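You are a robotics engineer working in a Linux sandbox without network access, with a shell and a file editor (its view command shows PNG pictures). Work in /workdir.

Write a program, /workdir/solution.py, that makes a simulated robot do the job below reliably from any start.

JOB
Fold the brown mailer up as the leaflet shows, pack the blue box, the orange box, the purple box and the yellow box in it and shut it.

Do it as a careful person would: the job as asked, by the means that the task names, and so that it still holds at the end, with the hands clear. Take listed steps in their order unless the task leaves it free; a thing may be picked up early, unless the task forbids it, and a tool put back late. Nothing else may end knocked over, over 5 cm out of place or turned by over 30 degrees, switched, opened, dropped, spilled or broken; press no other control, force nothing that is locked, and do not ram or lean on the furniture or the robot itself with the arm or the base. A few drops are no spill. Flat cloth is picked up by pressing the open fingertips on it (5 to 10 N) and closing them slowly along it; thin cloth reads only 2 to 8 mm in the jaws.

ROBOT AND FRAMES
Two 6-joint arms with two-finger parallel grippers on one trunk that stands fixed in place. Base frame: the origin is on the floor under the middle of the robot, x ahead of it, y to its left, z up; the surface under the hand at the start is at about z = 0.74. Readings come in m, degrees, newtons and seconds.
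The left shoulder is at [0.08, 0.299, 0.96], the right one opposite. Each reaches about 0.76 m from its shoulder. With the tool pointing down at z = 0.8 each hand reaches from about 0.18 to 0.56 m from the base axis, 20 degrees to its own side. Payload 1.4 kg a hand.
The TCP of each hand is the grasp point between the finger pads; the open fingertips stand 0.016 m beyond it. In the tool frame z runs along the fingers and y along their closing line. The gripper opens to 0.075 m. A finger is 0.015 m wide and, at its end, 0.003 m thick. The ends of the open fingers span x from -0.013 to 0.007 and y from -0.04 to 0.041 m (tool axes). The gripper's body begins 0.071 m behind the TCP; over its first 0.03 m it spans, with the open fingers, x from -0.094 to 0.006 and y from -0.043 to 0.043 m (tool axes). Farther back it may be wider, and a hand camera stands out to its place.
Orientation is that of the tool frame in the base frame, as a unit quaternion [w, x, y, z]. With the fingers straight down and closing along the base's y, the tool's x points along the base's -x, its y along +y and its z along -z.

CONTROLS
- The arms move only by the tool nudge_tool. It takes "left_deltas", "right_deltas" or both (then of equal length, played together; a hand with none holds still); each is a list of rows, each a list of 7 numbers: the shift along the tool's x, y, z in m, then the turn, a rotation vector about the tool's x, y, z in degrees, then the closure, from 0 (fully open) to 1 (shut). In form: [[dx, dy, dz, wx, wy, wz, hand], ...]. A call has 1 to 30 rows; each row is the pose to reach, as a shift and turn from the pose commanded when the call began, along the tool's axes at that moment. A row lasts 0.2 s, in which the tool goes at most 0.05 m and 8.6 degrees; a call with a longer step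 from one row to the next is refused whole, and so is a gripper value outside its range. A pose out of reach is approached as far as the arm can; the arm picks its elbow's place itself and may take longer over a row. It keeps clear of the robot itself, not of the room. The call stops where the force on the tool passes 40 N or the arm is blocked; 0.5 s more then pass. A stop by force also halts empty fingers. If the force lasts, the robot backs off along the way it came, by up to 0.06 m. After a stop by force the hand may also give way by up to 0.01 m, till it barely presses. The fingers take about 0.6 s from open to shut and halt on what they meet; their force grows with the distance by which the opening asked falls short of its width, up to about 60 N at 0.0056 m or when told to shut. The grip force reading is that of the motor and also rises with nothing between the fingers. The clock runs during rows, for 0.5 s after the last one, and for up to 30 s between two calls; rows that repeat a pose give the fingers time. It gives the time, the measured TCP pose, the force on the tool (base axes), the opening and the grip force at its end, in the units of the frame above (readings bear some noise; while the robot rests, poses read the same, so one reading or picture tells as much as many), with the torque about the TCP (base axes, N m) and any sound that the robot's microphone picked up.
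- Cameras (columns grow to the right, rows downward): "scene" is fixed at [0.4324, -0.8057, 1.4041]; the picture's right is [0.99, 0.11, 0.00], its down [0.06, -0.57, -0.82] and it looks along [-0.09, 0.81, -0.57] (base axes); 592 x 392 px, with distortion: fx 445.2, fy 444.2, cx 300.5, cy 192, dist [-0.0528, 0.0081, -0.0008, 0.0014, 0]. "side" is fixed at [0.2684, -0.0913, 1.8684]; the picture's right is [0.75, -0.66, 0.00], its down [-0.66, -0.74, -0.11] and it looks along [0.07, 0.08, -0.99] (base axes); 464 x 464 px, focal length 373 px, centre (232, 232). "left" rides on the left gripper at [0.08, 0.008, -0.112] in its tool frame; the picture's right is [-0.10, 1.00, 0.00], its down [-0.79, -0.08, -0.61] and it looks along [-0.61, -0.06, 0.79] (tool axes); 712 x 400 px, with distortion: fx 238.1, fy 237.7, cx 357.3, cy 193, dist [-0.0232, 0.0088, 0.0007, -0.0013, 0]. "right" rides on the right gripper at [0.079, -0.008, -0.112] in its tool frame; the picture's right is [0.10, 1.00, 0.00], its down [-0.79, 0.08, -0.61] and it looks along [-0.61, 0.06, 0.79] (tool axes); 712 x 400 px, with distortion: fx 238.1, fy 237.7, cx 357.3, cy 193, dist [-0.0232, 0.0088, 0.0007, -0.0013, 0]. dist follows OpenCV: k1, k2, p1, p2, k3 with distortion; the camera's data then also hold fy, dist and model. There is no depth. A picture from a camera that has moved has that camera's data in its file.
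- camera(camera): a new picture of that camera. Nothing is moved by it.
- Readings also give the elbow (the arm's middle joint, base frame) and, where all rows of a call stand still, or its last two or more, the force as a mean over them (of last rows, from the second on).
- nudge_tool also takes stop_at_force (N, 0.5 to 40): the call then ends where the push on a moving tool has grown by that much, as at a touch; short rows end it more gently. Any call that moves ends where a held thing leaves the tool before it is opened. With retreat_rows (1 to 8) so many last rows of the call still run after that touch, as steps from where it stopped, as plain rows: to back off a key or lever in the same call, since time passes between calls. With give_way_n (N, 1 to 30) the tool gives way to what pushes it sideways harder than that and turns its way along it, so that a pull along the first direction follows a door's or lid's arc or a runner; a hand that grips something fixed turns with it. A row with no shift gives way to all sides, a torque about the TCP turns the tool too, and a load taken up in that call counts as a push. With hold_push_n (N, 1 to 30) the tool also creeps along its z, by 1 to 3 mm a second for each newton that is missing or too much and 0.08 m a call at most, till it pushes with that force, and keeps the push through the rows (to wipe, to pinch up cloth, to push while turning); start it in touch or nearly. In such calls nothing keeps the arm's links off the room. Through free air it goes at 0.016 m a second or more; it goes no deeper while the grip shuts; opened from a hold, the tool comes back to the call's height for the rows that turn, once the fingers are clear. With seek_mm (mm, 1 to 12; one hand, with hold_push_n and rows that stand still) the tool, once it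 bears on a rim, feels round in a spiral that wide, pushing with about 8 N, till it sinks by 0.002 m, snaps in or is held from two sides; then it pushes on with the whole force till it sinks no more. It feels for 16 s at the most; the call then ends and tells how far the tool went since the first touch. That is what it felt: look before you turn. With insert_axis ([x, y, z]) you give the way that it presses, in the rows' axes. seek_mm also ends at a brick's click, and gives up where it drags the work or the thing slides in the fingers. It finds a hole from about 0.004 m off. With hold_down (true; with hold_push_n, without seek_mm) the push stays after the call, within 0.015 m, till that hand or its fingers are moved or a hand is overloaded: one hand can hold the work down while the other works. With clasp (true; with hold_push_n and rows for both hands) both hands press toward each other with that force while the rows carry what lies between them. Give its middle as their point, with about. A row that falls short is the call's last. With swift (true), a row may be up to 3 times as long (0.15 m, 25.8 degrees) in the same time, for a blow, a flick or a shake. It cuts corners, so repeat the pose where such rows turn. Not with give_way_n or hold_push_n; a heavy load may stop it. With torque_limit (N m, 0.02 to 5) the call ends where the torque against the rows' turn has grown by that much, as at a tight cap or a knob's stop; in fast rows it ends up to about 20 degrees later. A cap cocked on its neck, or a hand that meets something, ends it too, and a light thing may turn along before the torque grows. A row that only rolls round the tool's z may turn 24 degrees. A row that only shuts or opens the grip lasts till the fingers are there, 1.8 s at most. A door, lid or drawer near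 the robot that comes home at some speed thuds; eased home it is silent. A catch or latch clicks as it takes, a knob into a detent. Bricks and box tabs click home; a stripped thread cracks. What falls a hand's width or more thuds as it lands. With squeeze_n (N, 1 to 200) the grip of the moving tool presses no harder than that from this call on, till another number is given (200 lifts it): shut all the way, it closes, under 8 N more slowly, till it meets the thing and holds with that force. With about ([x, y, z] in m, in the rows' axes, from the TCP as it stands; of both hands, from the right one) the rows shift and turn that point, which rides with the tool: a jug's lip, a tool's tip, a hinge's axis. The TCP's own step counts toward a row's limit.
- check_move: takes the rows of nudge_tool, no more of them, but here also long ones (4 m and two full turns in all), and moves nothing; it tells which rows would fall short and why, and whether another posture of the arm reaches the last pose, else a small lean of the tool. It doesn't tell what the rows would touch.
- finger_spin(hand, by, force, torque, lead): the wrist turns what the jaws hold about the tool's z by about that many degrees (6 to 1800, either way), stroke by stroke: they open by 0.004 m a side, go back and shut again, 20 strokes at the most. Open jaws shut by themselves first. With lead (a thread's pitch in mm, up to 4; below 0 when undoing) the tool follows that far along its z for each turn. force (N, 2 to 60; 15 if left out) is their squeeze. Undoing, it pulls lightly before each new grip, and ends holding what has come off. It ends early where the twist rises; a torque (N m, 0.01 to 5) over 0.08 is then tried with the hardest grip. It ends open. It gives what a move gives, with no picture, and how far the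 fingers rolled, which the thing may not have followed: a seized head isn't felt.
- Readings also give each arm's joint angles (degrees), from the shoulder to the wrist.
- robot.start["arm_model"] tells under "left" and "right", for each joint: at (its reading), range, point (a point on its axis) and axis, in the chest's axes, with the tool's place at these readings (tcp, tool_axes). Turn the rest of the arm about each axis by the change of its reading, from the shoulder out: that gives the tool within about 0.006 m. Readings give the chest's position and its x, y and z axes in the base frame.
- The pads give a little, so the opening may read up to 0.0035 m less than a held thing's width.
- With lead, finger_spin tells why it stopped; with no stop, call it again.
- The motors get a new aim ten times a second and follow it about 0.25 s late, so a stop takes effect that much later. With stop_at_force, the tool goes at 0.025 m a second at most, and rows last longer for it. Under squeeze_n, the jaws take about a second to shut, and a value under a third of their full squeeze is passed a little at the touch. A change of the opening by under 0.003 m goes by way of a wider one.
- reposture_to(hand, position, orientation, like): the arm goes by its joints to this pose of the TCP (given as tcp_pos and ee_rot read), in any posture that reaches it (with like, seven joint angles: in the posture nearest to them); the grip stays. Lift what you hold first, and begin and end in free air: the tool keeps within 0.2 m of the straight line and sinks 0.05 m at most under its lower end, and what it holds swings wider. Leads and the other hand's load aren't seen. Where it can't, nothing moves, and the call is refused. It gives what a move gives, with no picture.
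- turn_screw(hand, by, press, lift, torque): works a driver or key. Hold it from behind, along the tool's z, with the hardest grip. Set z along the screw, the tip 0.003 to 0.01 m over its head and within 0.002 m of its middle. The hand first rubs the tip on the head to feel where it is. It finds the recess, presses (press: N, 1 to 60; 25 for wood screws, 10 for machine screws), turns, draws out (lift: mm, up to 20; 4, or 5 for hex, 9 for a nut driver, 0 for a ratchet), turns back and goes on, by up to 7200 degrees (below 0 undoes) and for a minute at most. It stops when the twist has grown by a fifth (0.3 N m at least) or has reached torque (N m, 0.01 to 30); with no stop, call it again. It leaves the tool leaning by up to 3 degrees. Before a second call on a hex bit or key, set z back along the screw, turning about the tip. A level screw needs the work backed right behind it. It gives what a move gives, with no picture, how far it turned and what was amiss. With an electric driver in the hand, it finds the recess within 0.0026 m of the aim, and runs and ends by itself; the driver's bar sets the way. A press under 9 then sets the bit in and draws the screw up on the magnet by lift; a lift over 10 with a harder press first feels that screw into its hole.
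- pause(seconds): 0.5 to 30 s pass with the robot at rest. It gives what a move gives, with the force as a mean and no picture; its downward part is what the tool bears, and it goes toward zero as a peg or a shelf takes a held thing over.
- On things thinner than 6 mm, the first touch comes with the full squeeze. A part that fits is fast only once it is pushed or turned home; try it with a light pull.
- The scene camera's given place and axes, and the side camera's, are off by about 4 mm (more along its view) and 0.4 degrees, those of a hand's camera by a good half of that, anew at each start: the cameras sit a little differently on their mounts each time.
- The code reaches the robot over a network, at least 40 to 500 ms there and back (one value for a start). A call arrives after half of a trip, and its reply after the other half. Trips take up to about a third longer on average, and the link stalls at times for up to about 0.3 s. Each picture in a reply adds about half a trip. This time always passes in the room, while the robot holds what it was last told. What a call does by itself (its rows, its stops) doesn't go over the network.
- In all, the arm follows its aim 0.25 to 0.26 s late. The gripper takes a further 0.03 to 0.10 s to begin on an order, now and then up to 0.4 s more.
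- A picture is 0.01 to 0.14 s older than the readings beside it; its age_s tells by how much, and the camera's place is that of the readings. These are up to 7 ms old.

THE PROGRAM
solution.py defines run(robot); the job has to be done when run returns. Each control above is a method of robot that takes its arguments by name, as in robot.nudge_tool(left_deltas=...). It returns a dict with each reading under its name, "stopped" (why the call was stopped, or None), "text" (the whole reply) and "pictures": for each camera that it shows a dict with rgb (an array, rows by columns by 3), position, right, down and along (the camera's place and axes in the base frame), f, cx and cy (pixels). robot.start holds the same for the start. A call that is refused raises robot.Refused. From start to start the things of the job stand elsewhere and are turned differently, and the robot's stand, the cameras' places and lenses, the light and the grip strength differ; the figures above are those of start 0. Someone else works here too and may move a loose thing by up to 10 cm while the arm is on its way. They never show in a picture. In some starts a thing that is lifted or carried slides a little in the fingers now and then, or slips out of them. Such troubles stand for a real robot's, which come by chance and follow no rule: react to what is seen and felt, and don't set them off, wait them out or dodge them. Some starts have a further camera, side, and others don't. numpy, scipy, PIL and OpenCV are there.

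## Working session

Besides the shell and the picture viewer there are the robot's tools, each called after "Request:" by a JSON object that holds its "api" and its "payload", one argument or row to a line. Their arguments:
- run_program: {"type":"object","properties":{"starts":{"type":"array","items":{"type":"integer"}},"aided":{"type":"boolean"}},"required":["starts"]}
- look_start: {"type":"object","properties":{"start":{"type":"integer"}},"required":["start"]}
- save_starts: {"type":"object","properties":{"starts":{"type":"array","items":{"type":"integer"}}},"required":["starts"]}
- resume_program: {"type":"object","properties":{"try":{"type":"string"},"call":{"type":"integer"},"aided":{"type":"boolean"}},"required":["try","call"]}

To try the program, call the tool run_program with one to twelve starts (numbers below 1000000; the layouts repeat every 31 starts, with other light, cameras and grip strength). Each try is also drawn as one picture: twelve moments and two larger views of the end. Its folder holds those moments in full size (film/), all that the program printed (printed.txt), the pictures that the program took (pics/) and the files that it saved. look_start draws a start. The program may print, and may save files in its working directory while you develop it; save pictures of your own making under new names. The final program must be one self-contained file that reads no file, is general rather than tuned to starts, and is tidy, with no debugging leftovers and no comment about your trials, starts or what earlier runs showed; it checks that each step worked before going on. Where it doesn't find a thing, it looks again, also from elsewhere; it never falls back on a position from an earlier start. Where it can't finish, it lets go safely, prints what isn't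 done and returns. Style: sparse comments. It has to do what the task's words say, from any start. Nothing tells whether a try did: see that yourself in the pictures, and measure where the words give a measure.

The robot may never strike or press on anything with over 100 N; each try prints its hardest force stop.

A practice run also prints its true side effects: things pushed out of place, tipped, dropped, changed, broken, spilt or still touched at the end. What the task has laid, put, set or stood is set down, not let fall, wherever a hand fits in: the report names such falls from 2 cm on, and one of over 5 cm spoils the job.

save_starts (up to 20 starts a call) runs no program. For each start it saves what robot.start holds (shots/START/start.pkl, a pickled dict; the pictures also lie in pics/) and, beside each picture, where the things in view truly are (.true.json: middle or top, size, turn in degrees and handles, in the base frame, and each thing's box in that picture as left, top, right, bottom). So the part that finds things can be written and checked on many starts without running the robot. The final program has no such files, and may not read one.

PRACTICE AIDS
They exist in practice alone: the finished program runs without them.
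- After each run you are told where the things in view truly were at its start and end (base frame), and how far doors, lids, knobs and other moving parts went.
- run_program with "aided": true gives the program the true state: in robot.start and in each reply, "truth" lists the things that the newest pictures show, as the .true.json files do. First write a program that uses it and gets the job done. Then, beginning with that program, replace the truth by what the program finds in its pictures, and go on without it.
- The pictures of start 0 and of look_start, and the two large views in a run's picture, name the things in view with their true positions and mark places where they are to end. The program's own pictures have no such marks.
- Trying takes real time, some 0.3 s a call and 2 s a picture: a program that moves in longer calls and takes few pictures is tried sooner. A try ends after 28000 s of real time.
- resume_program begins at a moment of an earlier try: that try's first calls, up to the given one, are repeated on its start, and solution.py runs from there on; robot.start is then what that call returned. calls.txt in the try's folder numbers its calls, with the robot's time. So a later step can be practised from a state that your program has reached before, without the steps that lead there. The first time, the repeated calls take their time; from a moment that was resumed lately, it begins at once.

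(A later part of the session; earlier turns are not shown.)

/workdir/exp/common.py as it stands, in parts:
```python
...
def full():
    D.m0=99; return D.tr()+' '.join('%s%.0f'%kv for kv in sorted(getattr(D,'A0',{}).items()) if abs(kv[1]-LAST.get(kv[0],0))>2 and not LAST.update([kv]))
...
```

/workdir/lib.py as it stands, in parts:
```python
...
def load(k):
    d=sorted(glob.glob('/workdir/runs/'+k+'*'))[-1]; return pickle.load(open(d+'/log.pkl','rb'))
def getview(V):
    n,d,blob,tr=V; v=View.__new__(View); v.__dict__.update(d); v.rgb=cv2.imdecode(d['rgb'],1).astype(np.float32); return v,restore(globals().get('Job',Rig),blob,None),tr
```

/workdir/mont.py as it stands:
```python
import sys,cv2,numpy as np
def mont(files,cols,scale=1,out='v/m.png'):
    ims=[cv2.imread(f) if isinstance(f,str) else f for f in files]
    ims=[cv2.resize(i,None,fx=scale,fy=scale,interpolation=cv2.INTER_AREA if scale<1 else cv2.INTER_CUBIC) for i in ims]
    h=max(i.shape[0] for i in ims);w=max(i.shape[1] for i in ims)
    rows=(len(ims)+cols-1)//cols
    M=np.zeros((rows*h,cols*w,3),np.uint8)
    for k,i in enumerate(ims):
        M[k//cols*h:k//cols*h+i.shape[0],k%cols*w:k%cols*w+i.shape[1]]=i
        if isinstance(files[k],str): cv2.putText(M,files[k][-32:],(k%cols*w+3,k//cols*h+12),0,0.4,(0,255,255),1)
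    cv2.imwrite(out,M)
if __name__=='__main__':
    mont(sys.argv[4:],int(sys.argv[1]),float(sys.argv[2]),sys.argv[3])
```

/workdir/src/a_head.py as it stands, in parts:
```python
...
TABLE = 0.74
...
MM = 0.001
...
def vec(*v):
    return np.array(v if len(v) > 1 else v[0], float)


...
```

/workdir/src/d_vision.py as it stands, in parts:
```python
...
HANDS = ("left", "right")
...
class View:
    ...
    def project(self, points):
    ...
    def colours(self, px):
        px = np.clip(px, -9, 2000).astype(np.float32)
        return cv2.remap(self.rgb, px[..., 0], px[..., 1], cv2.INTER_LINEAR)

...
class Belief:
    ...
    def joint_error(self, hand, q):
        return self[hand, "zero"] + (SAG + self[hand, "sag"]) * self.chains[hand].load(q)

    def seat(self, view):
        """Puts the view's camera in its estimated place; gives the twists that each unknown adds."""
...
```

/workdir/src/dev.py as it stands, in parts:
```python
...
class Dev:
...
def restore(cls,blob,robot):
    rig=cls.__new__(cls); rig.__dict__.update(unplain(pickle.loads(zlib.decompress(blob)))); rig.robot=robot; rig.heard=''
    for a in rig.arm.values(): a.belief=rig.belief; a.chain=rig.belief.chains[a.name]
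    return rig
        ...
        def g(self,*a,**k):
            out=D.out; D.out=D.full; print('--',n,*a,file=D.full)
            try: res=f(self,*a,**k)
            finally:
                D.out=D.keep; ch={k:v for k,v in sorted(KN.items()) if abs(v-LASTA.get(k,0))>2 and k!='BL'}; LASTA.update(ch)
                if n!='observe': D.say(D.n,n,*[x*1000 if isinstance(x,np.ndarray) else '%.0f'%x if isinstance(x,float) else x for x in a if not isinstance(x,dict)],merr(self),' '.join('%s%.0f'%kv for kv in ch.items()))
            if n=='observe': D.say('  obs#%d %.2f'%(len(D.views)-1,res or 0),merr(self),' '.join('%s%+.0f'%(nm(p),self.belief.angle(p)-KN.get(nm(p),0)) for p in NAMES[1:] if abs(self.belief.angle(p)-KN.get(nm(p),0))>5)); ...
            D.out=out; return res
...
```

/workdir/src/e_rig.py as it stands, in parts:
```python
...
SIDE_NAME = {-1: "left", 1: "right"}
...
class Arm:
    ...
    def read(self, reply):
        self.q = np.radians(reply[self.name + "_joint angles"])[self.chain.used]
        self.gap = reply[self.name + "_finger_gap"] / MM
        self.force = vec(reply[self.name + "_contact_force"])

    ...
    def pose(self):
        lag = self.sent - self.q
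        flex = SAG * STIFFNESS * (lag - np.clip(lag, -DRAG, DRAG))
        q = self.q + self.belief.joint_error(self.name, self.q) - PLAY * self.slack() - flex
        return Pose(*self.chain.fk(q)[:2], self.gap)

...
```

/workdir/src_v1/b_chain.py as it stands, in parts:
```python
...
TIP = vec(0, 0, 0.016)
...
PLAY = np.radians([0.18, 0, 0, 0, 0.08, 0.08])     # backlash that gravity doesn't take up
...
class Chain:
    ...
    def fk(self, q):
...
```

Request:
{"api": "run_program", "payload": {
  "starts": [4,28,20,14],
  "aided": true
}}

```text
start 4: the program ran to its end; ended at 313 s after 179 calls; force stops 0; side effects: none; picture: runs/077_start4/film.png
truly, at the start (base frame, m): brown mailer middle [0.295, -0.005, 0.741], turned -83.0 degrees; blue box middle [0.448, 0.279, 0.757], turned -79.0 degrees; brown mailer inside top [0.299, -0.004, 0.743], turned -83.0 degrees; orange box middle [0.321, 0.304, 0.754], turned 77.0 degrees; purple box middle [0.204, -0.248, 0.754], turned 33.0 degrees; yellow box middle [0.406, -0.206, 0.751], turned 57.0 degrees; brown mailer right front ear middle [0.229, -0.139, 0.741], turned to -0.0 degrees (shut 90.0, open 0.0); brown mailer right outer wall middle [0.312, -0.135, 0.741], turned to -0.0 degrees (shut 90.0, open 0.0); brown mailer right wall top middle [0.316, -0.165, 0.741], turned to 0.0 degrees (shut 90.0, open 0.0); brown mailer front wall middle [0.212, -0.016, 0.741], turned to 0.0 degrees (shut 90.0, open 0.0); brown mailer right inner wall middle [0.32, -0.196, 0.741], turned to 0.0 degrees (shut 90.0, open 0.0); brown mailer right back ear middle [0.393, -0.118, 0.741], turned to 0.0 degrees (shut 90.0, open 0.0); brown mailer back wall middle [0.378, 0.006, 0.741], turned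 to -0.0 degrees (shut 90.0, open 0.0); brown mailer left front ear middle [0.197, 0.108, 0.741], turned to -0.0 degrees (shut 90.0, open 0.0); brown mailer right lid wing middle [0.476, -0.094, 0.741], turned to 0.0 degrees (shut 90.0, open 0.0); brown mailer left outer wall middle [0.278, 0.125, 0.741], turned to -0.0 degrees (shut 90.0, open 0.0)
truly, at the end (base frame, m): brown mailer middle [0.312, -0.007, 0.741], turned -98.0 degrees; blue box middle [0.491, 0.451, 0.757], turned 1.0 degrees; brown mailer inside top [0.316, -0.007, 0.743], turned -98.0 degrees; orange box middle [0.368, 0.449, 0.754], turned -179.0 degrees; purple box middle [0.368, -0.447, 0.754], turned 29.0 degrees; yellow box middle [0.498, -0.444, 0.751], turned 0.0 degrees; brown mailer left inner wall middle [0.339, 0.179, 0.758], turned to 2.5 degrees (shut 90.0, open 0.0); brown mailer left wall top middle [0.335, 0.153, 0.743], turned to 27.1 degrees (shut 90.0, open 0.0); brown mailer right wall top middle [0.288, -0.167, 0.742], turned to 0.6 degrees (shut 90.0, open 0.0); brown mailer right inner wall middle [0.284, -0.197, 0.742], turned to 0.6 degrees (shut 90.0, open 0.0); brown mailer left outer wall middle [0.331, 0.123, 0.742], turned to 0.2 degrees (shut 90.0, open 0.0); brown mailer right outer wall middle [0.293, -0.136, 0.742], turned to 0.0 degrees (shut 90.0, open 0.0); brown mailer right back ear middle [0.375, -0.142, 0.742], turned to 0.7 degrees (shut 90.0, open 0.0); brown mailer left back ear middle [0.412, 0.105, 0.742], turned to 0.5 degrees (shut 90.0, open 0.0); brown mailer left front ear middle [0.248, 0.129, 0.742], turned to 0.5 degrees (shut 90.0, open 0.0); brown mailer right front ear middle [0.212, -0.118, 0.742], turned to 0.0 degrees (shut 90.0,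 open 0.0)
truly, parts that move: brown mailer right front ear turns from 90 (shut) to 0 (open) degrees: -0 at the start, -0 to -0 on the way, 0 at the end; brown mailer right outer wall turns from 90 (shut) to 0 (open) degrees: -0 at the start, -0.2 to 0.6 on the way, 0 at the end; brown mailer right wall top turns from 90 (shut) to 0 (open) degrees: 0 at the start, 0 to 13.8 on the way, 0.6 at the end; brown mailer front wall turns from 90 (shut) to 0 (open) degrees: 0 at the start, 0 to 0.2 on the way, 0.2 at the end; brown mailer right inner wall turns from 90 (shut) to 0 (open) degrees: 0 at the start, 0 to 14.1 on the way, 0.6 at the end; brown mailer right back ear turns from 90 (shut) to 0 (open) degrees: 0 at the start, 0 to 0.8 on the way, 0.7 at the end; brown mailer back wall turns from 90 (shut) to 0 (open) degrees: -0 at the start, -0 to -0 on the way, -0 at the end; brown mailer left front ear turns from 90 (shut) to 0 (open) degrees: -0 at the start, -0 to 0.5 on the way, 0.5 at the end

start 28: the program ran to its end; ended at 158 s after 98 calls; force stops 0; side effects: none; picture: runs/077_start28/film.png
truly, at the start (base frame, m): brown mailer middle [0.378, -0.059, 0.741], turned 149.0 degrees; blue box middle [0.323, 0.246, 0.757], turned -15.0 degrees; brown mailer inside top [0.376, -0.062, 0.743], turned 149.0 degrees; orange box middle [0.459, 0.124, 0.754], turned 152.0 degrees; purple box middle [0.545, -0.36, 0.754], turned 120.0 degrees; yellow box middle [0.244, -0.381, 0.751], turned -63.0 degrees; brown mailer right wall top middle [0.239, 0.025, 0.741], turned to 0.0 degrees (shut 90.0, open 0.0); brown mailer right outer wall middle [0.265, 0.009, 0.741], turned to -0.0 degrees (shut 90.0, open 0.0); brown mailer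 lid middle [0.292, -0.201, 0.741], turned to -0.0 degrees (shut 90.0, open 0.0); brown mailer right front ear middle [0.313, 0.077, 0.741], turned to -0.0 degrees (shut 90.0, open 0.0); brown mailer right inner wall middle [0.213, 0.04, 0.741], turned to 0.0 degrees (shut 90.0, open 0.0); brown mailer tuck flap middle [0.252, -0.269, 0.741], turned to -0.0 degrees (shut 90.0, open 0.0); brown mailer left lid wing middle [0.388, -0.26, 0.741], turned to 0.0 degrees (shut 90.0, open 0.0); brown mailer back wall middle [0.335, -0.131, 0.741], turned to -0.0 degrees (shut 90.0, open 0.0); brown mailer right back ear middle [0.228, -0.065, 0.741], turned to 0.0 degrees (shut 90.0, open 0.0); brown mailer left back ear middle [0.442, -0.194, 0.741], turned to 0.0 degrees (shut 90.0, open 0.0)
truly, at the end (base frame, m): brown mailer middle [0.378, 0.014, 0.742], turned 171.0 degrees; blue box middle [0.362, 0.448, 0.757], turned 0.0 degrees; brown mailer inside top [0.377, 0.01, 0.743], turned 171.0 degrees; orange box middle [0.485, 0.453, 0.754], turned -180.0 degrees; purple box middle [0.48, -0.449, 0.754], turned 180.0 degrees; yellow box middle [0.362, -0.445, 0.751], turned 1.0 degrees; brown mailer tuck flap middle [0.34, -0.229, 0.742], turned to -0.0 degrees (shut 90.0, open 0.0); brown mailer lid middle [0.352, -0.151, 0.742], turned to 0.0 degrees (shut 90.0, open 0.0); brown mailer left lid wing middle [0.462, -0.169, 0.742], turned to 0.0 degrees (shut 90.0, open 0.0); brown mailer front wall middle [0.391, 0.096, 0.742], turned to -0.0 degrees (shut 90.0, open 0.0); brown mailer back wall middle [0.365, -0.07, 0.742], turned to -0.0 degrees (shut 90.0, open 0.0); brown mailer right front ear middle [0.268, 0.115, 0.742], turned to 0.0 degrees (shut 90.0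, open 0.0); brown mailer right lid wing middle [0.241, -0.134, 0.742], turned to 0.0 degrees (shut 90.0, open 0.0); brown mailer left back ear middle [0.488, -0.088, 0.742], turned to -0.0 degrees (shut 90.0, open 0.0); brown mailer right back ear middle [0.242, -0.049, 0.742], turned to 0.0 degrees (shut 90.0, open 0.0); brown mailer left front ear middle [0.514, 0.076, 0.742], turned to 0.0 degrees (shut 90.0, open 0.0)
truly, parts that move: brown mailer right wall top turns from 90 (shut) to 0 (open) degrees: 0 at the start, 0 to 0 on the way, 0 at the end; brown mailer right outer wall turns from 90 (shut) to 0 (open) degrees: -0 at the start, -0 to -0 on the way, -0 at the end; brown mailer lid turns from 90 (shut) to 0 (open) degrees: -0 at the start, -0 to -0 on the way, 0 at the end; brown mailer right front ear turns from 90 (shut) to 0 (open) degrees: -0 at the start, -0 to -0 on the way, 0 at the end; brown mailer right inner wall turns from 90 (shut) to 0 (open) degrees: 0 at the start, 0 to 0 on the way, 0 at the end; brown mailer tuck flap turns from 90 (shut) to 0 (open) degrees: -0 at the start, -0 to -0 on the way, -0 at the end; brown mailer left lid wing turns from 90 (shut) to 0 (open) degrees: 0 at the start, 0 to 0 on the way, 0 at the end; brown mailer back wall turns from 90 (shut) to 0 (open) degrees: -0 at the start, -0 to -0 on the way, -0 at the end

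start 20: the program ran to its end; ended at 746 s after 327 calls; force stops 0; side effects: none; picture: runs/077_start20/film.png
truly, at the start (base frame, m): brown mailer middle [0.435, -0.082, 0.741], turned -96.0 degrees; blue box middle [0.356, 0.226, 0.757], turned -74.0 degrees; brown mailer inside top [0.439, -0.082, 0.743], turned -96.0 degrees; orange box middle [0.506, 0.41, 0.754], turned -15.0 degrees; purple box middle [0.708, -0.268, 0.754], turned 119.0 degrees; yellow box middle [0.629, -0.376, 0.751], turned 93.0 degrees; brown mailer left front ear middle [0.366, 0.051, 0.741], turned to -0.0 degrees (shut 90.0, open 0.0); brown mailer front wall middle [0.352, -0.073, 0.741], turned to 0.0 degrees (shut 90.0, open 0.0); brown mailer left outer wall middle [0.449, 0.048, 0.741], turned to -0.0 degrees (shut 90.0, open 0.0); brown mailer left wall top middle [0.453, 0.079, 0.741], turned to 0.0 degrees (shut 90.0, open 0.0); brown mailer left inner wall middle [0.456, 0.109, 0.741], turned to 0.0 degrees (shut 90.0, open 0.0); brown mailer right inner wall middle [0.414, -0.273, 0.741], turned to 0.0 degrees (shut 90.0, open 0.0); brown mailer left back ear middle [0.531, 0.033, 0.741], turned to 0.0 degrees (shut 90.0, open 0.0); brown mailer right wall top middle [0.417, -0.243, 0.741], turned to 0.0 degrees (shut 90.0, open 0.0); brown mailer right front ear middle [0.339, -0.197, 0.741], turned to -0.0 degrees (shut 90.0, open 0.0); brown mailer back wall middle [0.519, -0.091, 0.741], turned to -0.0 degrees (shut 90.0, open 0.0)
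truly, at the end (base frame, m): brown mailer middle [0.39, -0.006, 0.742], turned -83.0 degrees; blue box middle [0.499, 0.437, 0.757], turned -1.0 degrees; brown mailer inside top [0.394, -0.005, 0.743], turned -83.0 degrees; orange box middle [0.38, 0.44, 0.754], turned 0.0 degrees; purple box middle [0.483, -0.466, 0.754], turned -2.0 degrees; yellow box middle [0.363, -0.456, 0.751], turned -2.0 degrees; brown mailer right inner wall middle [0.412, -0.195, 0.751], turned to 21.9 degrees (shut 90.0, open 0.0); brown mailer left inner wall middle [0.368, 0.185, 0.742], turned to -0.2 degrees (shut 90.0, open 0.0); brown mailer left wall top middle [0.372, 0.155, 0.742], turned to 0.2 degrees (shut 90.0, open 0.0); brown mailer right wall top middle [0.409, -0.166, 0.742], turned to -1.0 degrees (shut 90.0, open 0.0); brown mailer right outer wall middle [0.405, -0.136, 0.742], turned to 0.1 degrees (shut 90.0, open 0.0); brown mailer left outer wall middle [0.375, 0.125, 0.742], turned to 0.0 degrees (shut 90.0, open 0.0); brown mailer right front ear middle [0.322, -0.139, 0.742], turned to 0.0 degrees (shut 90.0, open 0.0); brown mailer left back ear middle [0.458, 0.128, 0.742], turned to 0.1 degrees (shut 90.0, open 0.0); brown mailer left front ear middle [0.294, 0.109, 0.742], turned to 0.1 degrees (shut 90.0, open 0.0); brown mailer right back ear middle [0.486, -0.12, 0.742], turned to 0.1 degrees (shut 90.0, open 0.0)
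truly, parts that move: brown mailer left front ear turns from 90 (shut) to 0 (open) degrees: -0 at the start, -0 to 0.2 on the way, 0.1 at the end; brown mailer front wall turns from 90 (shut) to 0 (open) degrees: 0 at the start, 0 to 0.1 on the way, 0.1 at the end; brown mailer left outer wall turns from 90 (shut) to 0 (open) degrees: -0 at the start, -0 to 0.8 on the way, 0 at the end; brown mailer left wall top turns from 90 (shut) to 0 (open) degrees: 0 at the start, 0 to 14.9 on the way, 0.2 at the end; brown mailer left inner wall turns from 90 (shut) to 0 (open) degrees: 0 at the start, -0.2 to 15 on the way, -0.2 at the end; brown mailer right inner wall turns from 90 (shut) to 0 (open) degrees: 0 at the start, 0 to 29.5 on the way, 21.9 at the end; brown mailer left back ear turns from 90 (shut) to 0 (open) degrees: 0 at the start, 0 to 0.1 on the way, 0.1 at the end; brown mailer right wall top turns from 90 (shut) to 0 (open) degrees: 0 at the start, -1.4 to 14.6 on the way, -1 at the end

start 14: the program ran to its end; ended at 638 s after 319 calls; force stops 0; side effects: none; picture: runs/077_start14/film.png
truly, at the start (base frame, m): brown mailer middle [0.457, 0.137, 0.741], turned -77.0 degrees; blue box middle [0.676, 0.428, 0.757], turned -152.0 degrees; brown mailer inside top [0.461, 0.137, 0.743], turned -77.0 degrees; orange box middle [0.489, 0.507, 0.754], turned 141.0 degrees; purple box middle [0.376, -0.104, 0.754], turned 103.0 degrees; yellow box middle [0.615, -0.133, 0.751], turned 7.0 degrees; brown mailer left front ear middle [0.349, 0.24, 0.741], turned to -0.0 degrees (shut 90.0, open 0.0); brown mailer left inner wall middle [0.415, 0.324, 0.741], turned to 0.0 degrees (shut 90.0, open 0.0); brown mailer left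 wall top middle [0.421, 0.295, 0.741], turned to 0.0 degrees (shut 90.0, open 0.0); brown mailer left outer wall middle [0.428, 0.264, 0.741], turned to -0.0 degrees (shut 90.0, open 0.0); brown mailer front wall middle [0.375, 0.118, 0.741], turned to 0.0 degrees (shut 90.0, open 0.0); brown mailer left back ear middle [0.51, 0.276, 0.741], turned to 0.0 degrees (shut 90.0, open 0.0); brown mailer back wall middle [0.539, 0.155, 0.741], turned to -0.0 degrees (shut 90.0, open 0.0); brown mailer right front ear middle [0.403, -0.003, 0.741], turned to -0.0 degrees (shut 90.0, open 0.0); brown mailer left lid wing middle [0.596, 0.283, 0.741], turned to 0.0 degrees (shut 90.0, open 0.0); brown mailer right outer wall middle [0.485, 0.009, 0.741], turned to -0.0 degrees (shut 90.0, open 0.0)
truly, at the end (base frame, m): brown mailer middle [0.409, 0.013, 0.743], turned -90.0 degrees; blue box middle [0.369, 0.448, 0.757], turned -150.0 degrees; brown mailer inside top [0.413, 0.013, 0.745], turned -90.0 degrees; orange box middle [0.489, 0.507, 0.754], turned 141.0 degrees; purple box middle [0.485, -0.448, 0.754], turned 179.0 degrees; yellow box middle [0.371, -0.446, 0.751], turned 0.0 degrees; brown mailer right inner wall middle [0.408, -0.166, 0.765], turned to 61.2 degrees (shut 90.0, open 0.0); brown mailer left inner wall middle [0.41, 0.205, 0.742], turned to 0.3 degrees (shut 90.0, open 0.0); brown mailer left wall top middle [0.41, 0.174, 0.742], turned to 0.3 degrees (shut 90.0, open 0.0); brown mailer right wall top middle [0.408, -0.149, 0.742], turned to 1.5 degrees (shut 90.0, open 0.0); brown mailer right front ear middle [0.326, -0.112, 0.75], turned to -0.3 degrees (shut 90.0, open 0.0); brown mailer left outer wall middle [0.41, 0.144, 0.742], turned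 to 0.3 degrees (shut 90.0, open 0.0); brown mailer right outer wall middle [0.408, -0.118, 0.743], turned to -3.2 degrees (shut 90.0, open 0.0); brown mailer left front ear middle [0.327, 0.138, 0.747], turned to -0.7 degrees (shut 90.0, open 0.0); brown mailer left back ear middle [0.492, 0.137, 0.742], turned to 1.2 degrees (shut 90.0, open 0.0); brown mailer right back ear middle [0.491, -0.113, 0.744], turned to 0.2 degrees (shut 90.0, open 0.0)
truly, parts that move: brown mailer left front ear turns from 90 (shut) to 0 (open) degrees: -0 at the start, -0.9 to 1.3 on the way, -0.7 at the end; brown mailer left inner wall turns from 90 (shut) to 0 (open) degrees: 0 at the start, -0.3 to 14.7 on the way, 0.3 at the end; brown mailer left wall top turns from 90 (shut) to 0 (open) degrees: 0 at the start, -0.2 to 14.7 on the way, 0.3 at the end; brown mailer left outer wall turns from 90 (shut) to 0 (open) degrees: -0 at the start, -2.1 to 1.3 on the way, 0.3 at the end; brown mailer front wall turns from 90 (shut) to 0 (open) degrees: 0 at the start, 0 to 19.2 on the way, 11.6 at the end; brown mailer left back ear turns from 90 (shut) to 0 (open) degrees: 0 at the start, -0.1 to 1.4 on the way, 1.2 at the end; brown mailer back wall turns from 90 (shut) to 0 (open) degrees: -0 at the start, -0.4 to -0 on the way, -0 at the end; brown mailer right front ear turns from 90 (shut) to 0 (open) degrees: -0 at the start, -0.4 to 1.2 on the way, -0.3 at the end
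```

```bash
cd /workdir && ./all
```

```text
### runs/077_start14
26 survey M(0 0 0) 
39 park blue M(0 0 0) 
52 park yellow M(0 0 0) 
65 park purple M(0 0 0) 
80 drag M(11 -27 -7) 
95 drag M(111 -52 -9) 
110 drag M(5 2 4) 
134 raise_inner 1 M(-7 -8 4) ri55 rt3
  obs#41 0.78 M(0 0 0) rt+45 ri-51
158 raise_inner -1 M(1 0 0) 
  obs#46 0.79 M(1 0 0) rt+44 ri-50
171 break_walls M(-4 4 0) F19 ri62 ro-7
  obs#50 0.59 M(0 0 0) F+8 lt+55 li+9 ro+7 rt+44 ri-54
183 lift_lid M(0 0 0) ro-4
  obs#54 0.61 M(0 1 0) F+7 lt+55 li+9 rt+43 ri-53
198 fold_back M(0 0 0) ri58 ro-0
200 ease_lid M(0 0 0) 
  obs#58 0.15 M(1 1 1) F+8 B+81 lbe-47 lt+55 li+9 rbe-45 rt+42 ri-49
211 carry 0 M(-17 2 1) ri62
  obs#62 0.25 M(1 1 0) F+7 B+82 lbe-47 lt+54 li+9 rbe-46 rt+41 ri-53
225 fold_front M(10 38 -16) F12 ro-0
  obs#66 0.06 M(9 39 -13) F+85 B+81 lfe-44 lbe-46 lt+55 li+9 rfe-43 rbe-46 rt+42 ri-52
236 carry 0 M(-13 7 0) 
  obs#70 0.08 M(0 3 -1) F+84 B+81 lfe-49 lbe-46 lt+54 li+9 rfe-43 rbe-46 rt+41 ri-53
249 fold_ear 1 back ear M(0 3 -1) ro-0
253 fold_ear 1 front ear M(0 3 -1) 
  obs#74 0.10 M(3 3 0) F+67 B+80 lfe-49 lbe-45 lt+54 li+9 rfe+86 rbe+86 rt+42 ri-52
267 fold_ear -1 back ear M(3 3 0) ro0
271 fold_ear -1 front ear M(3 3 0) 
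  obs#78 0.11 M(3 2 0) F+68 B+79 lfe+86 lbe+84 lt+54 li+9 rfe+86 rbe+86 rt+42 ri-52
286 square_walls M(3 2 0) ro-0
  obs#82 0.10 M(2 2 0) F+80 B+84 lfe+86 lbe+84 lt+54 li+9 rfe+86 rbe+86 rt+42 ri-51
301 raise_outer -1 M(2 2 0) ro0
309 roll_side -1 M(2 2 0) 
313 press_side -1 M(2 2 0) 
  obs#86 0.10 M(3 6 -1) F+78 B+85 lfe+91 lbe+89 lo+89 lt+82 li+98 rfe+86 rbe+86 rt+42 ri-51
EXC Failed('a side wall did not click home') [('body', 1543), ('roll_sides', 1372)]
### runs/077_start20
26 survey M(6 5 -1) 
39 park orange M(6 5 -1) 
52 park yellow M(6 5 -1) 
65 park purple M(6 5 -1) 
78 park blue M(6 5 -1) 
93 drag M(-2 -11 3) 
108 drag M(-57 -16 4) 
132 raise_inner 1 M(-4 -5 4) ri22
  obs#38 0.72 M(6 5 -1) rt+17 ri-19
156 raise_inner -1 M(9 3 -2) 
  obs#43 0.72 M(6 5 -1) rt+17 ri-19
169 break_walls M(7 6 0) 
  obs#47 0.57 M(6 6 -1) F+31 lt+52 li+9 rt+18 ri-18
181 lift_lid M(6 6 -1) 
  obs#51 0.16 M(6 8 -1) F+31 B+38 lt+51 li+9 rt+18 ri-18
191 carry 0 M(4 -4 7) 
  obs#55 0.16 M(6 7 -1) F+30 B+37 lt+51 li+9 rt+18 ri-18
206 fold_back M(6 6 -1) 
208 ease_lid M(6 6 -1) 
  obs#59 0.12 M(6 7 -1) F+30 B+75 lbe-42 lt+51 li+9 rbe-45 rt+23 ri-21
219 carry 0 M(6 -28 7) 
  obs#63 0.09 M(8 -23 9) F+30 B+75 lbe-38 lt+51 li+9 rbe-44 rt+25 ri-21
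233 fold_front M(8 -23 9) 
  obs#67 0.08 M(7 -24 9) F+92 B+70 lfe-45 lbe-37 lt+51 li+9 rfe-43 rbe-44 rt+24 ri-21
244 carry 0 M(6 -12 7) 
  obs#71 0.09 M(8 -23 9) F+90 B+70 lfe-47 lbe-37 lt+51 li+9 rfe-43 rbe-44 rt+24 ri-21
257 fold_ear 1 back ear M(7 -24 9) 
261 fold_ear 1 front ear M(7 -24 9) 
  obs#75 0.09 M(6 -23 9) F+78 B+71 L-6 lfe-48 lbe-37 lt+51 li+9 rfe+86 rbe+86 rt+24 ri-21
275 fold_ear -1 back ear M(6 -23 9) 
279 fold_ear -1 front ear M(6 -23 9) 
  obs#79 0.06 M(6 -20 8) F+79 B+70 L-6 lfe+86 lbe+86 lt+51 li+9 rfe+86 rbe+86 rt+24 ri-21
294 square_walls M(6 -20 8) 
  obs#83 0.07 M(7 -23 9) F+92 B+90 L-7 lfe+86 lbe+86 lt+51 li+9 rfe+86 rbe+86 rt+24 ri-22
309 raise_outer -1 M(7 -23 9) 
317 roll_side -1 M(8 -23 9) 
321 press_side -1 M(8 -23 9) 
  obs#87 0.05 M(8 -20 8) F+91 B+88 L-7 lfe+90 lbe+90 lo+89 lt+82 li+98 rfe+86 rbe+87 rt+24 ri-22
EXC Failed('a side wall did not click home') [('body', 1543), ('roll_sides', 1372)]
### runs/077_start28
26 survey M(2 1 0) 
39 park yellow M(2 1 0) 
52 park purple M(2 1 0) 
65 park blue M(2 1 0) 
78 park orange M(2 1 0) 
93 drag M(40 -62 22) 
EXC Failed('the blank would not slide into place') [('body', 1543), ('square_blank', 1298)]
### runs/077_start4
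26 survey M(-1 6 0) 
39 park orange M(-1 6 0) 
58 park blue M(-1 6 0) 
71 park purple M(-1 6 0) 
84 park yellow M(-1 6 0) 
99 drag M(9 34 -4) 
123 raise_inner 1 M(-2 6 1) 
  obs#36 0.89 M(-2 7 1) 
147 raise_inner -1 M(8 -9 -8) li5 lt35
  obs#41 0.93 M(-3 6 0) 
160 break_walls M(-17 9 -2) li2 lt27
  obs#45 0.83 M(-3 7 1) rt+46 ri+7
172 lift_lid M(-3 7 1) 
  obs#49 0.49 M(-3 7 1) B+47 rt+43 ri+7
179 carry 0 M(-3 7 1) 
EXC Failed('a pose was out of reach') [('body', 1543), ('raise_walls', 1326), ('g', 1488), ('carry', 838), ('take_handles', 805), ('both', 717), ('move', 702)]
06:11:29
```

```bash
cd /workdir && cat > fl <<'E'
#!/bin/bash
# fl run from to
d=$(ls -d runs/${1}* | tail -1); awk -v a=$2 -v b=$3 '$1+0>=a && $1+0<=b' $d/full.txt | cut -c1-${4:-170}
E
chmod +x fl; ./fl 077_start14 70 80; ./fl 077_start14 118 157
```

```text
71 L(-133 129 19.3)e(0 1 4)F(1 -1 2)g0 R(136 131 22.7)e(0 1 6)F(1 -6 2)g0 M(2 2 1 y0) 
72 L(-96 110 3.0)e(15 -9 -1)F(-1 0 3)g0 R(100 109 -1.6)e(-15 -12 -6)F(5 -2 2)g0 M(4 -3 2 y-1) 
73 L(-76 103 4.3)e(6 -3 1)F(-2 4 3)g0 R(119 88 -1.2)e(-24 -9 -6)F(-3 6 1)g0 M(6 -17 2 y-5) 
74 L(-36 85 5.2)e(17 -7 1)F(-1 4 1)g0 R(154 69 -0.2)e(-18 -4 -5)F(-4 5 0)g0 M(10 -23 2 y-7) 
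75 L(-3 69 5.1)e(20 -9 1)F(0 1 0)g0 R(188 46 -0.2)e(-12 -3 -5)F(-2 4 1)g0 M(13 -25 2 y-7) 
76 L(26 57 6.1)e(20 -7 2)F(0 0 0)g0 R(217 23 0.5)e(-11 -1 -4)F(-2 4 0)g0 
77 L(46 57 11.6)e(18 5 8)F(-3 -3 1)g0 R(239 3 0.7)e(-11 -2 -4)F(-2 4 -1)g0 
78 L(53 52 9.3)e(17 3 6)F(-1 0 2)g0 R(243 -3 0.8)e(-13 -2 -4)F(-2 4 0)g0 
79 L(52 50 6.9)e(16 1 3)F(-1 -2 1)g0 R(243 -3 0.5)e(-13 -3 -4)F(-2 2 -1)g0 
80 L(39 52 52.5)e(-3 -1 -5)F(-1 0 -3)g0 R(253 -6 48.3)e(0 0 -2)F(0 0 -1)g0 
118 L(44 -2 7.4)e(4 -2 1)F(1 1 7)g0 
119 L(44 -2 8.2)e(4 -2 2)F(1 0 17)g0 
120 R(228 -1 25.4)e(0 -1 0)F(0 2 0)g32 
122 R(225 -2 10.8)e(-2 -2 -1)F(0 3 -1)g40 
123 R(218 -2 1.0)e(0 -2 -1)F(6 -2 4)g40 
124 R(209 -3 30.4)e(-1 -3 -3)F(9 -1 1)g41 ri16 rt15
125 R(228 -2 9.6)e(0 -2 -1)F(-1 3 0)g40 ri3 rt2
126 R(232 0 7.0)e(0 0 1)F(-1 -3 0)g32 
127 L(39 0 81.9)e(-1 0 -4)F(-1 0 -1)g0 
128 L(124 -2 15.8)e(3 -2 2)F(1 1 1)g0 
129 L(125 -2 7.7)e(4 -2 2)F(2 2 4)g0 
130 L(126 -3 7.9)e(5 -3 2)F(0 0 9)g0 
131 R(142 3 50.4)e(-13 3 22)F(1 0 3)g32 M(-5 -5 1 y4) ri99 rt12
133 R(230 -1 68.8)e(0 -1 -1)F(0 0 -3)g32 ri55 rt3
134 L(123 -3 81.5)e(2 -3 -5)F(0 1 -2)g0 
135 L(-185 -25 110.3)e(0 0 0)F(1 3 0)g50 R(186 -26 108.3)e(1 -1 -2)F(-1 3 -1)g50 
140 L(-230 -2 70.0)e(0 -2 0)F(0 -2 1)g32 M(2 2 2 y0) 
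141 R(-40 0 16.6)e(0 0 3)F(1 -1 2)g0 
142 R(-39 -3 3.4)e(1 -3 -3)F(0 2 6)g0 
143 R(-39 -2 4.1)e(1 -2 -2)F(-2 3 16)g0 
144 L(-227 -1 24.1)e(1 -1 -1)F(-1 0 2)g32 
146 L(-228 -2 11.3)e(-1 -2 -1)F(-1 3 -1)g40 
147 L(-217 -4 2.4)e(1 -4 1)F(-7 -4 6)g41 
148 L(-209 -5 30.6)e(0 -5 -2)F(-8 -1 0)g41 li15 lt15
149 L(-229 -3 9.3)e(-1 -3 -2)F(2 3 -1)g40 li1 lt1
150 L(-233 2 8.0)e(-1 2 1)F(2 -3 2)g32 
151 R(-39 -1 83.1)e(0 -1 -3)F(0 1 -2)g0 
152 R(-122 -2 16.9)e(-1 -2 3)F(0 1 1)g0 
153 R(-122 -4 3.2)e(-1 -4 -3)F(-3 3 4)g0 
154 R(-122 -4 3.6)e(-1 -4 -2)F(-1 2 9)g0 
155 L(-143 -5 40.0)e(12 -5 12)F(-1 2 0)g32 
157 L(-230 -1 68.6)e(0 -1 -1)F(-1 2 -3)g32 
```

```bash
cd /workdir && cat lib.py ev.py; python3 - <<'E'
from lib import *
ims=[]
for n in (4,14,20):
    L,M,V=pickle.load(open(f'runs/075_start{n}/log.pkl','rb'))
    for i in (0,1):
        d=V[i][1]; im=cv2.imdecode(d['rgb'],1)[...,::-1]
        ims.append(cv2.resize(im[140:230,250:470],None,fx=3,fy=3,interpolation=cv2.INTER_CUBIC))
from mont import mont
mont(ims,2,1,'v/a.png')
E
```

```text
import pickle,glob,zlib,time,sys
for _f in sorted(glob.glob('/workdir/src/?_*.py')): exec(compile(open(_f).read(),_f,'exec'))
exec(open('/workdir/src/dev.py').read())
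def load(k):
    d=sorted(glob.glob('/workdir/runs/'+k+'*'))[-1]; return pickle.load(open(d+'/log.pkl','rb'))
def getview(V):
    n,d,blob,tr=V; v=View.__new__(View); v.__dict__.update(d); v.rgb=cv2.imdecode(d['rgb'],1).astype(np.float32); return v,restore(globals().get('Job',Rig),blob,None),tr
from lib import *
from mont import mont
def overlay(v,B):
    im=np.ascontiguousarray(v.rgb[...,::-1].astype(np.uint8)); B.seat(v); sh=B.shape()
    for n,o in enumerate(OUTLINE):
        P=sh.place(n,np.c_[o,0*o[:,0]+1.5]*MM); P=np.vstack([np.linspace(a,b,12) for a,b in zip(P,np.roll(P,-1,0))])
        ok=v.shows(P)&(sh.cast(v.at,unit(P-v.at)).min(0)>np.linalg.norm(P-v.at,axis=1)-.004)
        for p in v.project(P)[ok]: cv2.circle(im,tuple((p*8).astype(int)),7,(255,0,255),-1,cv2.LINE_AA,3)
    return im
if __name__=='__main__':
    L=load(sys.argv[1]); ims=[]
    for i in map(int,sys.argv[2:]):
        v,r,tr=getview(L[2][i]); B=r.belief; B.loosen(5,2)
        A={}
        for l in L[0]:
            if l[0]<=L[2][i][0]:
                for t in l[3]['truth']:
                    if 'now' in t: A[SHORT[t['name'][13:]]]=t['now']
                    if t['name']=='brown mailer': M=t
        for n in NAMES[1:]: B.expect(n,A.get(nm(n),B.angle(n)),4)
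        k=B.absorb(v); print(i,v.name,k,(B.x[:2]-M['centre'][:2])*1000,np.degrees(B.x[2])-M['yaw'],' '.join('%s%+.0f(%.0f)'%(nm(n),B.angle(n)-A.get(nm(n),0),B.spread(n)) for n in NAMES[1:] if B.spread(n)<3))
        ims.append(overlay(v,B))
    mont(ims,2,.9,'v/a.png')
```

View /workdir/v/a.png

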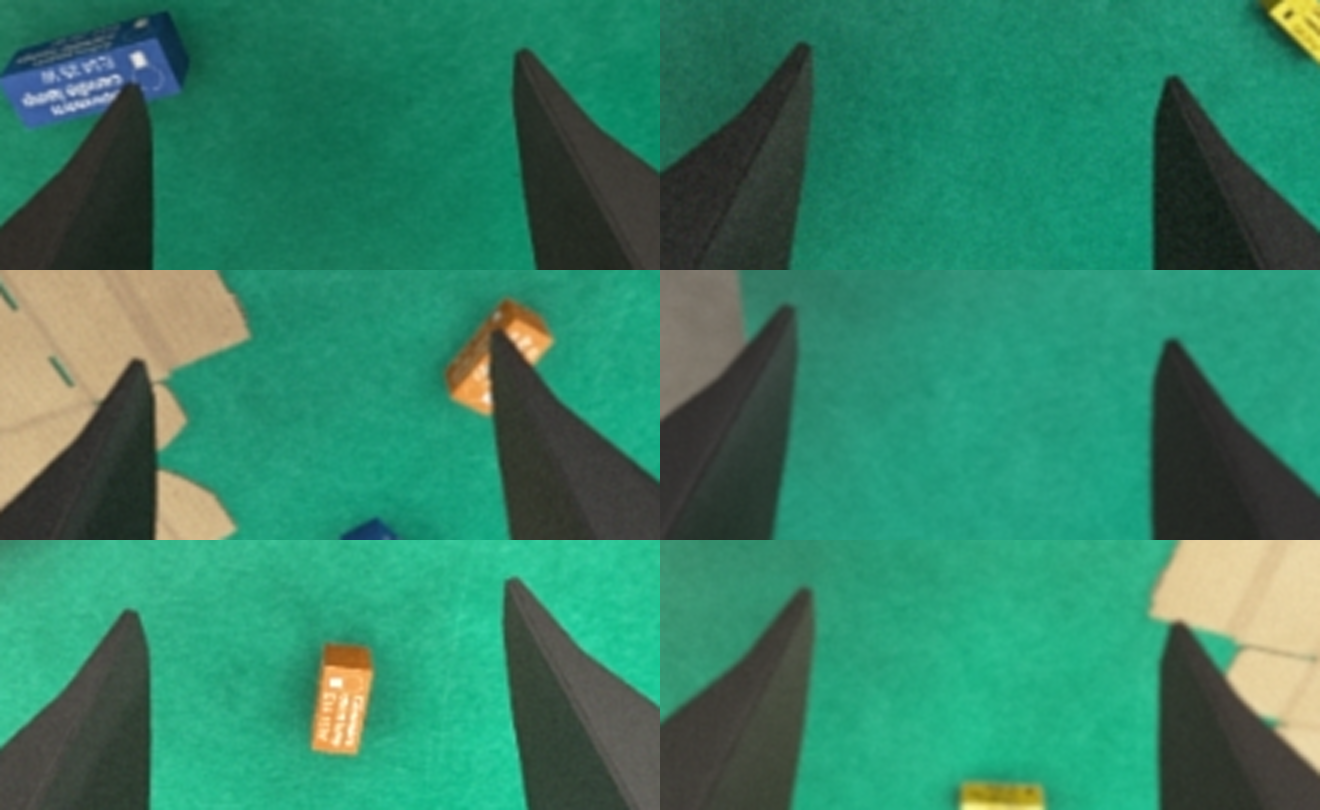

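```bash
cd /workdir && cat > t9.py <<'E'
from lib import *
def tips(v,P):
    out=[]
    for px in v.project(P):
        a=np.arange(-14,14.1,.25); g=np.stack(np.meshgrid(a,a),-1)+px
        b=v.colours(g).max(-1); dark=b<(np.percentile(b,4)+np.median(b))/2
        n,lab,st,_=cv2.connectedComponentsWithStats(np.uint8(dark)); m=lab==1+st[1:,4].argmax()
        top=np.nonzero(m.any(1))[0][0]
        out.append([g[top:top+12][m[top:top+12]][:,0].mean(),g[top,0,1]])
    return vec(out)
for n in (4,14,16,20,28,30):
    L,M,V=load(f'075_start{n}'); r=restore(Job,M['survey'][1],None); B=r.belief
    for h in HANDS:
        R1=[];R2=[]
        for Vi in [x for x in V if x[1]['name']==h][:3]:
            v,r0,_=getview(Vi); gap=r0.arm[-1 if h=='left' else 1].gap
            loc=vec([(7,-gap/2-1.5,0),(7,gap/2+1.5,0)])*MM; ch=B.chains[h]
            v.at,v.R=v.told_at,v.told_R; p,R=ch.fk(v.q)[:2]; P=loc@R.T+p; t=tips(v,P); R1.append(t-v.project(P))
            B.seat(v); p,R=ch.fk(v.q+B.joint_error(h,v.q)-PLAY*v.slack+B[h,'jitter'])[:2]; R2.append(t-v.project(loc@R.T+p))
        i=B.part[h,'mount']
        print(n,h,np.median(R1,0).ravel(),np.median(R2,0).ravel(),B[h,'mount']*1e3,np.sqrt(B.P[i,i])[:3]*1e3,np.degrees(B[h,'zero']))
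E
python3 t9.py
```

```text
4 left [-1.   2.8  3.6  2.2] [-2.   3.7 -0.5  3.3] [-2.5 -1.2  2.4  3.6  3.4  0.4] [0.5 0.6 0.8] [ 0.5 -0.   0.7  0.1  0.9  1.4]
4 right [4.1 1.2 2.  1.8] [2.1 1.8 2.3 2.5] [ 0.7 -0.6 -2.9 -0.4  2.5  0.2] [0.5 0.6 0.9] [-1.2  0.6 -0.1  2.5 -0.9 -1.9]
14 left [ 2.4  5.8 -4.5  6.5] [-0.5  2.6 -1.1  2.5] [ 5.6  1.  -5.2  2.5 -0.8 -0.1] [0.5 0.8 0.9] [ 0.4 -0.5  0.7 -0.2  0.6 -2.9]
14 right [-3.4 -2.2  0.9 -1.5] [-1.   0.7  2.2  1.3] [-1.8  1.   0.2 -2.3 -1.3 -0.4] [0.5 0.6 0.9] [ 0.1  0.5 -0.3  0.1  1.1  0.9]
16 left [ 0.9  0.5 -0.1  0.2] [-0.6  5.1 -1.2  4.9] [-1.9 -0.9 -2.3  0.8  0.3  0.1] [0.5 0.6 0.8] [-0.2 -0.6  1.1 -1.9 -0.8  2.3]
16 right [-0.2  4.2  1.2  4.8] [0.4 5.3 3.  5.9] [ 0.5  0.7 -1.6 -0.4 -2.  -0.2] [0.6 0.7 0.9] [-1.8  0.2  0.4 -0.4 -2.4  1.1]
20 left [-1.8 -1.8  0.3 -1.8] [-2.1  2.2 -0.4  2.4] [-2.6 -0.5 -1.3 -0.3  3.2  0.3] [0.5 0.6 0.8] [-0.   0.8 -0.4  3.   2.5 -1.2]
20 right [4.4 5.8 3.3 5.2] [1.4 5.  1.4 4.6] [ 1.  -1.5 -0.6  0.1 -1.5  0.7] [0.5 0.7 0.9] [ 1.  -0.4  0.7 -0.2  0.6 -0.6]
28 left [ 4.7 -0.5  3.1 -1. ] [0.2 1.1 0.4 0.4] [ 1.1 -1.8 -2.2  2.5 -4.   0.9] [0.6 0.7 0.9] [ 0.1  0.   0.1 -0.7  0.3 -0.5]
28 right [1.3 0.8 1.2 0.8] [-1.2  2.9 -0.5  2.9] [-0.9 -1.1 -1.6  0.8  1.4  0.5] [0.5 0.7 0.9] [ 0.1 -0.4  0.8 -1.1  0.5 -0.7]
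30 left [ 2.  -4.   4.  -4.8] [-1.4 -0.6 -1.3 -1. ] [-2.4 -2.7  0.6  0.6 -1.1  1.4] [0.5 0.7 0.8] [-0.   0.3 -0.4  1.4  1.8 -1.8]
30 right [0.3 5.8 2.6 5.2] [-0.7  3.6 -0.1  3.2] [-0.2 -1.4  2.7 -2.6  0.3  0.6] [0.5 0.6 0.8] [ 0.9  0.   0.4 -1.   0.4 -1.2]
```

```bash
cd /workdir && cat > t10.py <<'E'
from lib import *
CORN=vec([(x,y,0) for x in(-7,7) for y in(-3,3)])*MM
def touches(L,r,lo):
    out=[]
    for n,name,kw,rep,sent,x in L:
        if n>lo and name=='nudge_tool':
            for s,a in r.arm.items():
                a.read(rep); a.sent=sent[s][0]
                if a.force[2]>4.5 and a.gap<2:
                    P=a.pose()
                    if P.p[2]<TABLE+.015: out.append((s,n,((CORN@P.R.T+P.p)[:,2].min()-TABLE)/MM-3,*P.p[:2]))
    return vec(out)
if __name__=='__main__':
  for n in (4,14,16,20,28,30):
    L,M,V=load(f'075_start{n}'); r=restore(Job,M['survey'][1],None)
    T=touches(L,r,60)
    if len(T): print(n,[ '%.1f±%.1f'%(T[T[:,0]==s,2].mean(),T[T[:,0]==s,2].std()) for s in(-1,1)], L[0][3]['chest position'],L[0][3]['chest axes'])
    e=[(r.arm[s].chain.fk(np.radians(l[3][h+'_joint angles'])[r.arm[s].chain.used]),vec(l[3][h+'_tcp_pos'])) for l in L if l[1]=='nudge_tool' for s,h in SIDE_NAME.items()]
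    e=vec([f[0]-f[1]@TIP-p for f,p in e])*1000; print('  fk-read',e[::2].mean(0),e[::2].std(0),e[1::2].mean(0),e[1::2].std(0))
E
python3 t10.py
```

```text
4 ['-2.7±0.5', '-1.9±0.4'] [0.0, -0.0, 0.9601] [[1.0, 0.0, 0.0], [0.0, 1.0, 0.0], [0.0, 0.0, 1.0]]
  fk-read [ 0. -0.  0.] [0.3 0.2 0.2] [-0.  -0.1  0.1] [0.3 0.2 0.2]
14 ['0.3±0.5', '-4.2±0.5'] [0.0, -0.0, 0.96] [[1.0, 0.0, 0.0], [0.0, 1.0, 0.0], [0.0, 0.0, 1.0]]
  fk-read [ 0.1 -0.   0. ] [0.3 0.2 0.2] [-0.  0.  0.] [0.3 0.2 0.2]
16 ['-0.9±0.4', '-5.0±0.3'] [-0.0001, 0.0001, 0.9599] [[1.0, 0.0, 0.0], [0.0, 1.0, 0.0], [0.0, 0.0, 1.0]]
  fk-read [ 0. -0. -0.] [0.2 0.2 0.3] [-0.1  0.  -0.1] [0.2 0.2 0.2]
  fk-read [ 0.1  0.  -0.2] [0.2 0.2 0.2] [-0.2  0.  -0.3] [0.3 0.2 0.2]
28 ['-0.7±0.4', '-1.2±0.3'] [-0.0, -0.0001, 0.9601] [[1.0, 0.0, 0.0], [0.0, 1.0, 0.0], [0.0, 0.0, 1.0]]
  fk-read [ 0.1 -0.2  0. ] [0.2 0.2 0.2] [-0.  -0.2  0. ] [0.3 0.2 0.2]
30 ['-0.8±0.6', '-2.5±0.8'] [0.0001, -0.0, 0.9601] [[1.0, 0.0, 0.0], [0.0, 1.0, 0.0], [0.0, 0.0, 1.0]]
  fk-read [ 0.1 -0.   0.1] [0.3 0.2 0.2] [ 0.1 -0.1  0. ] [0.3 0.3 0.2]
```

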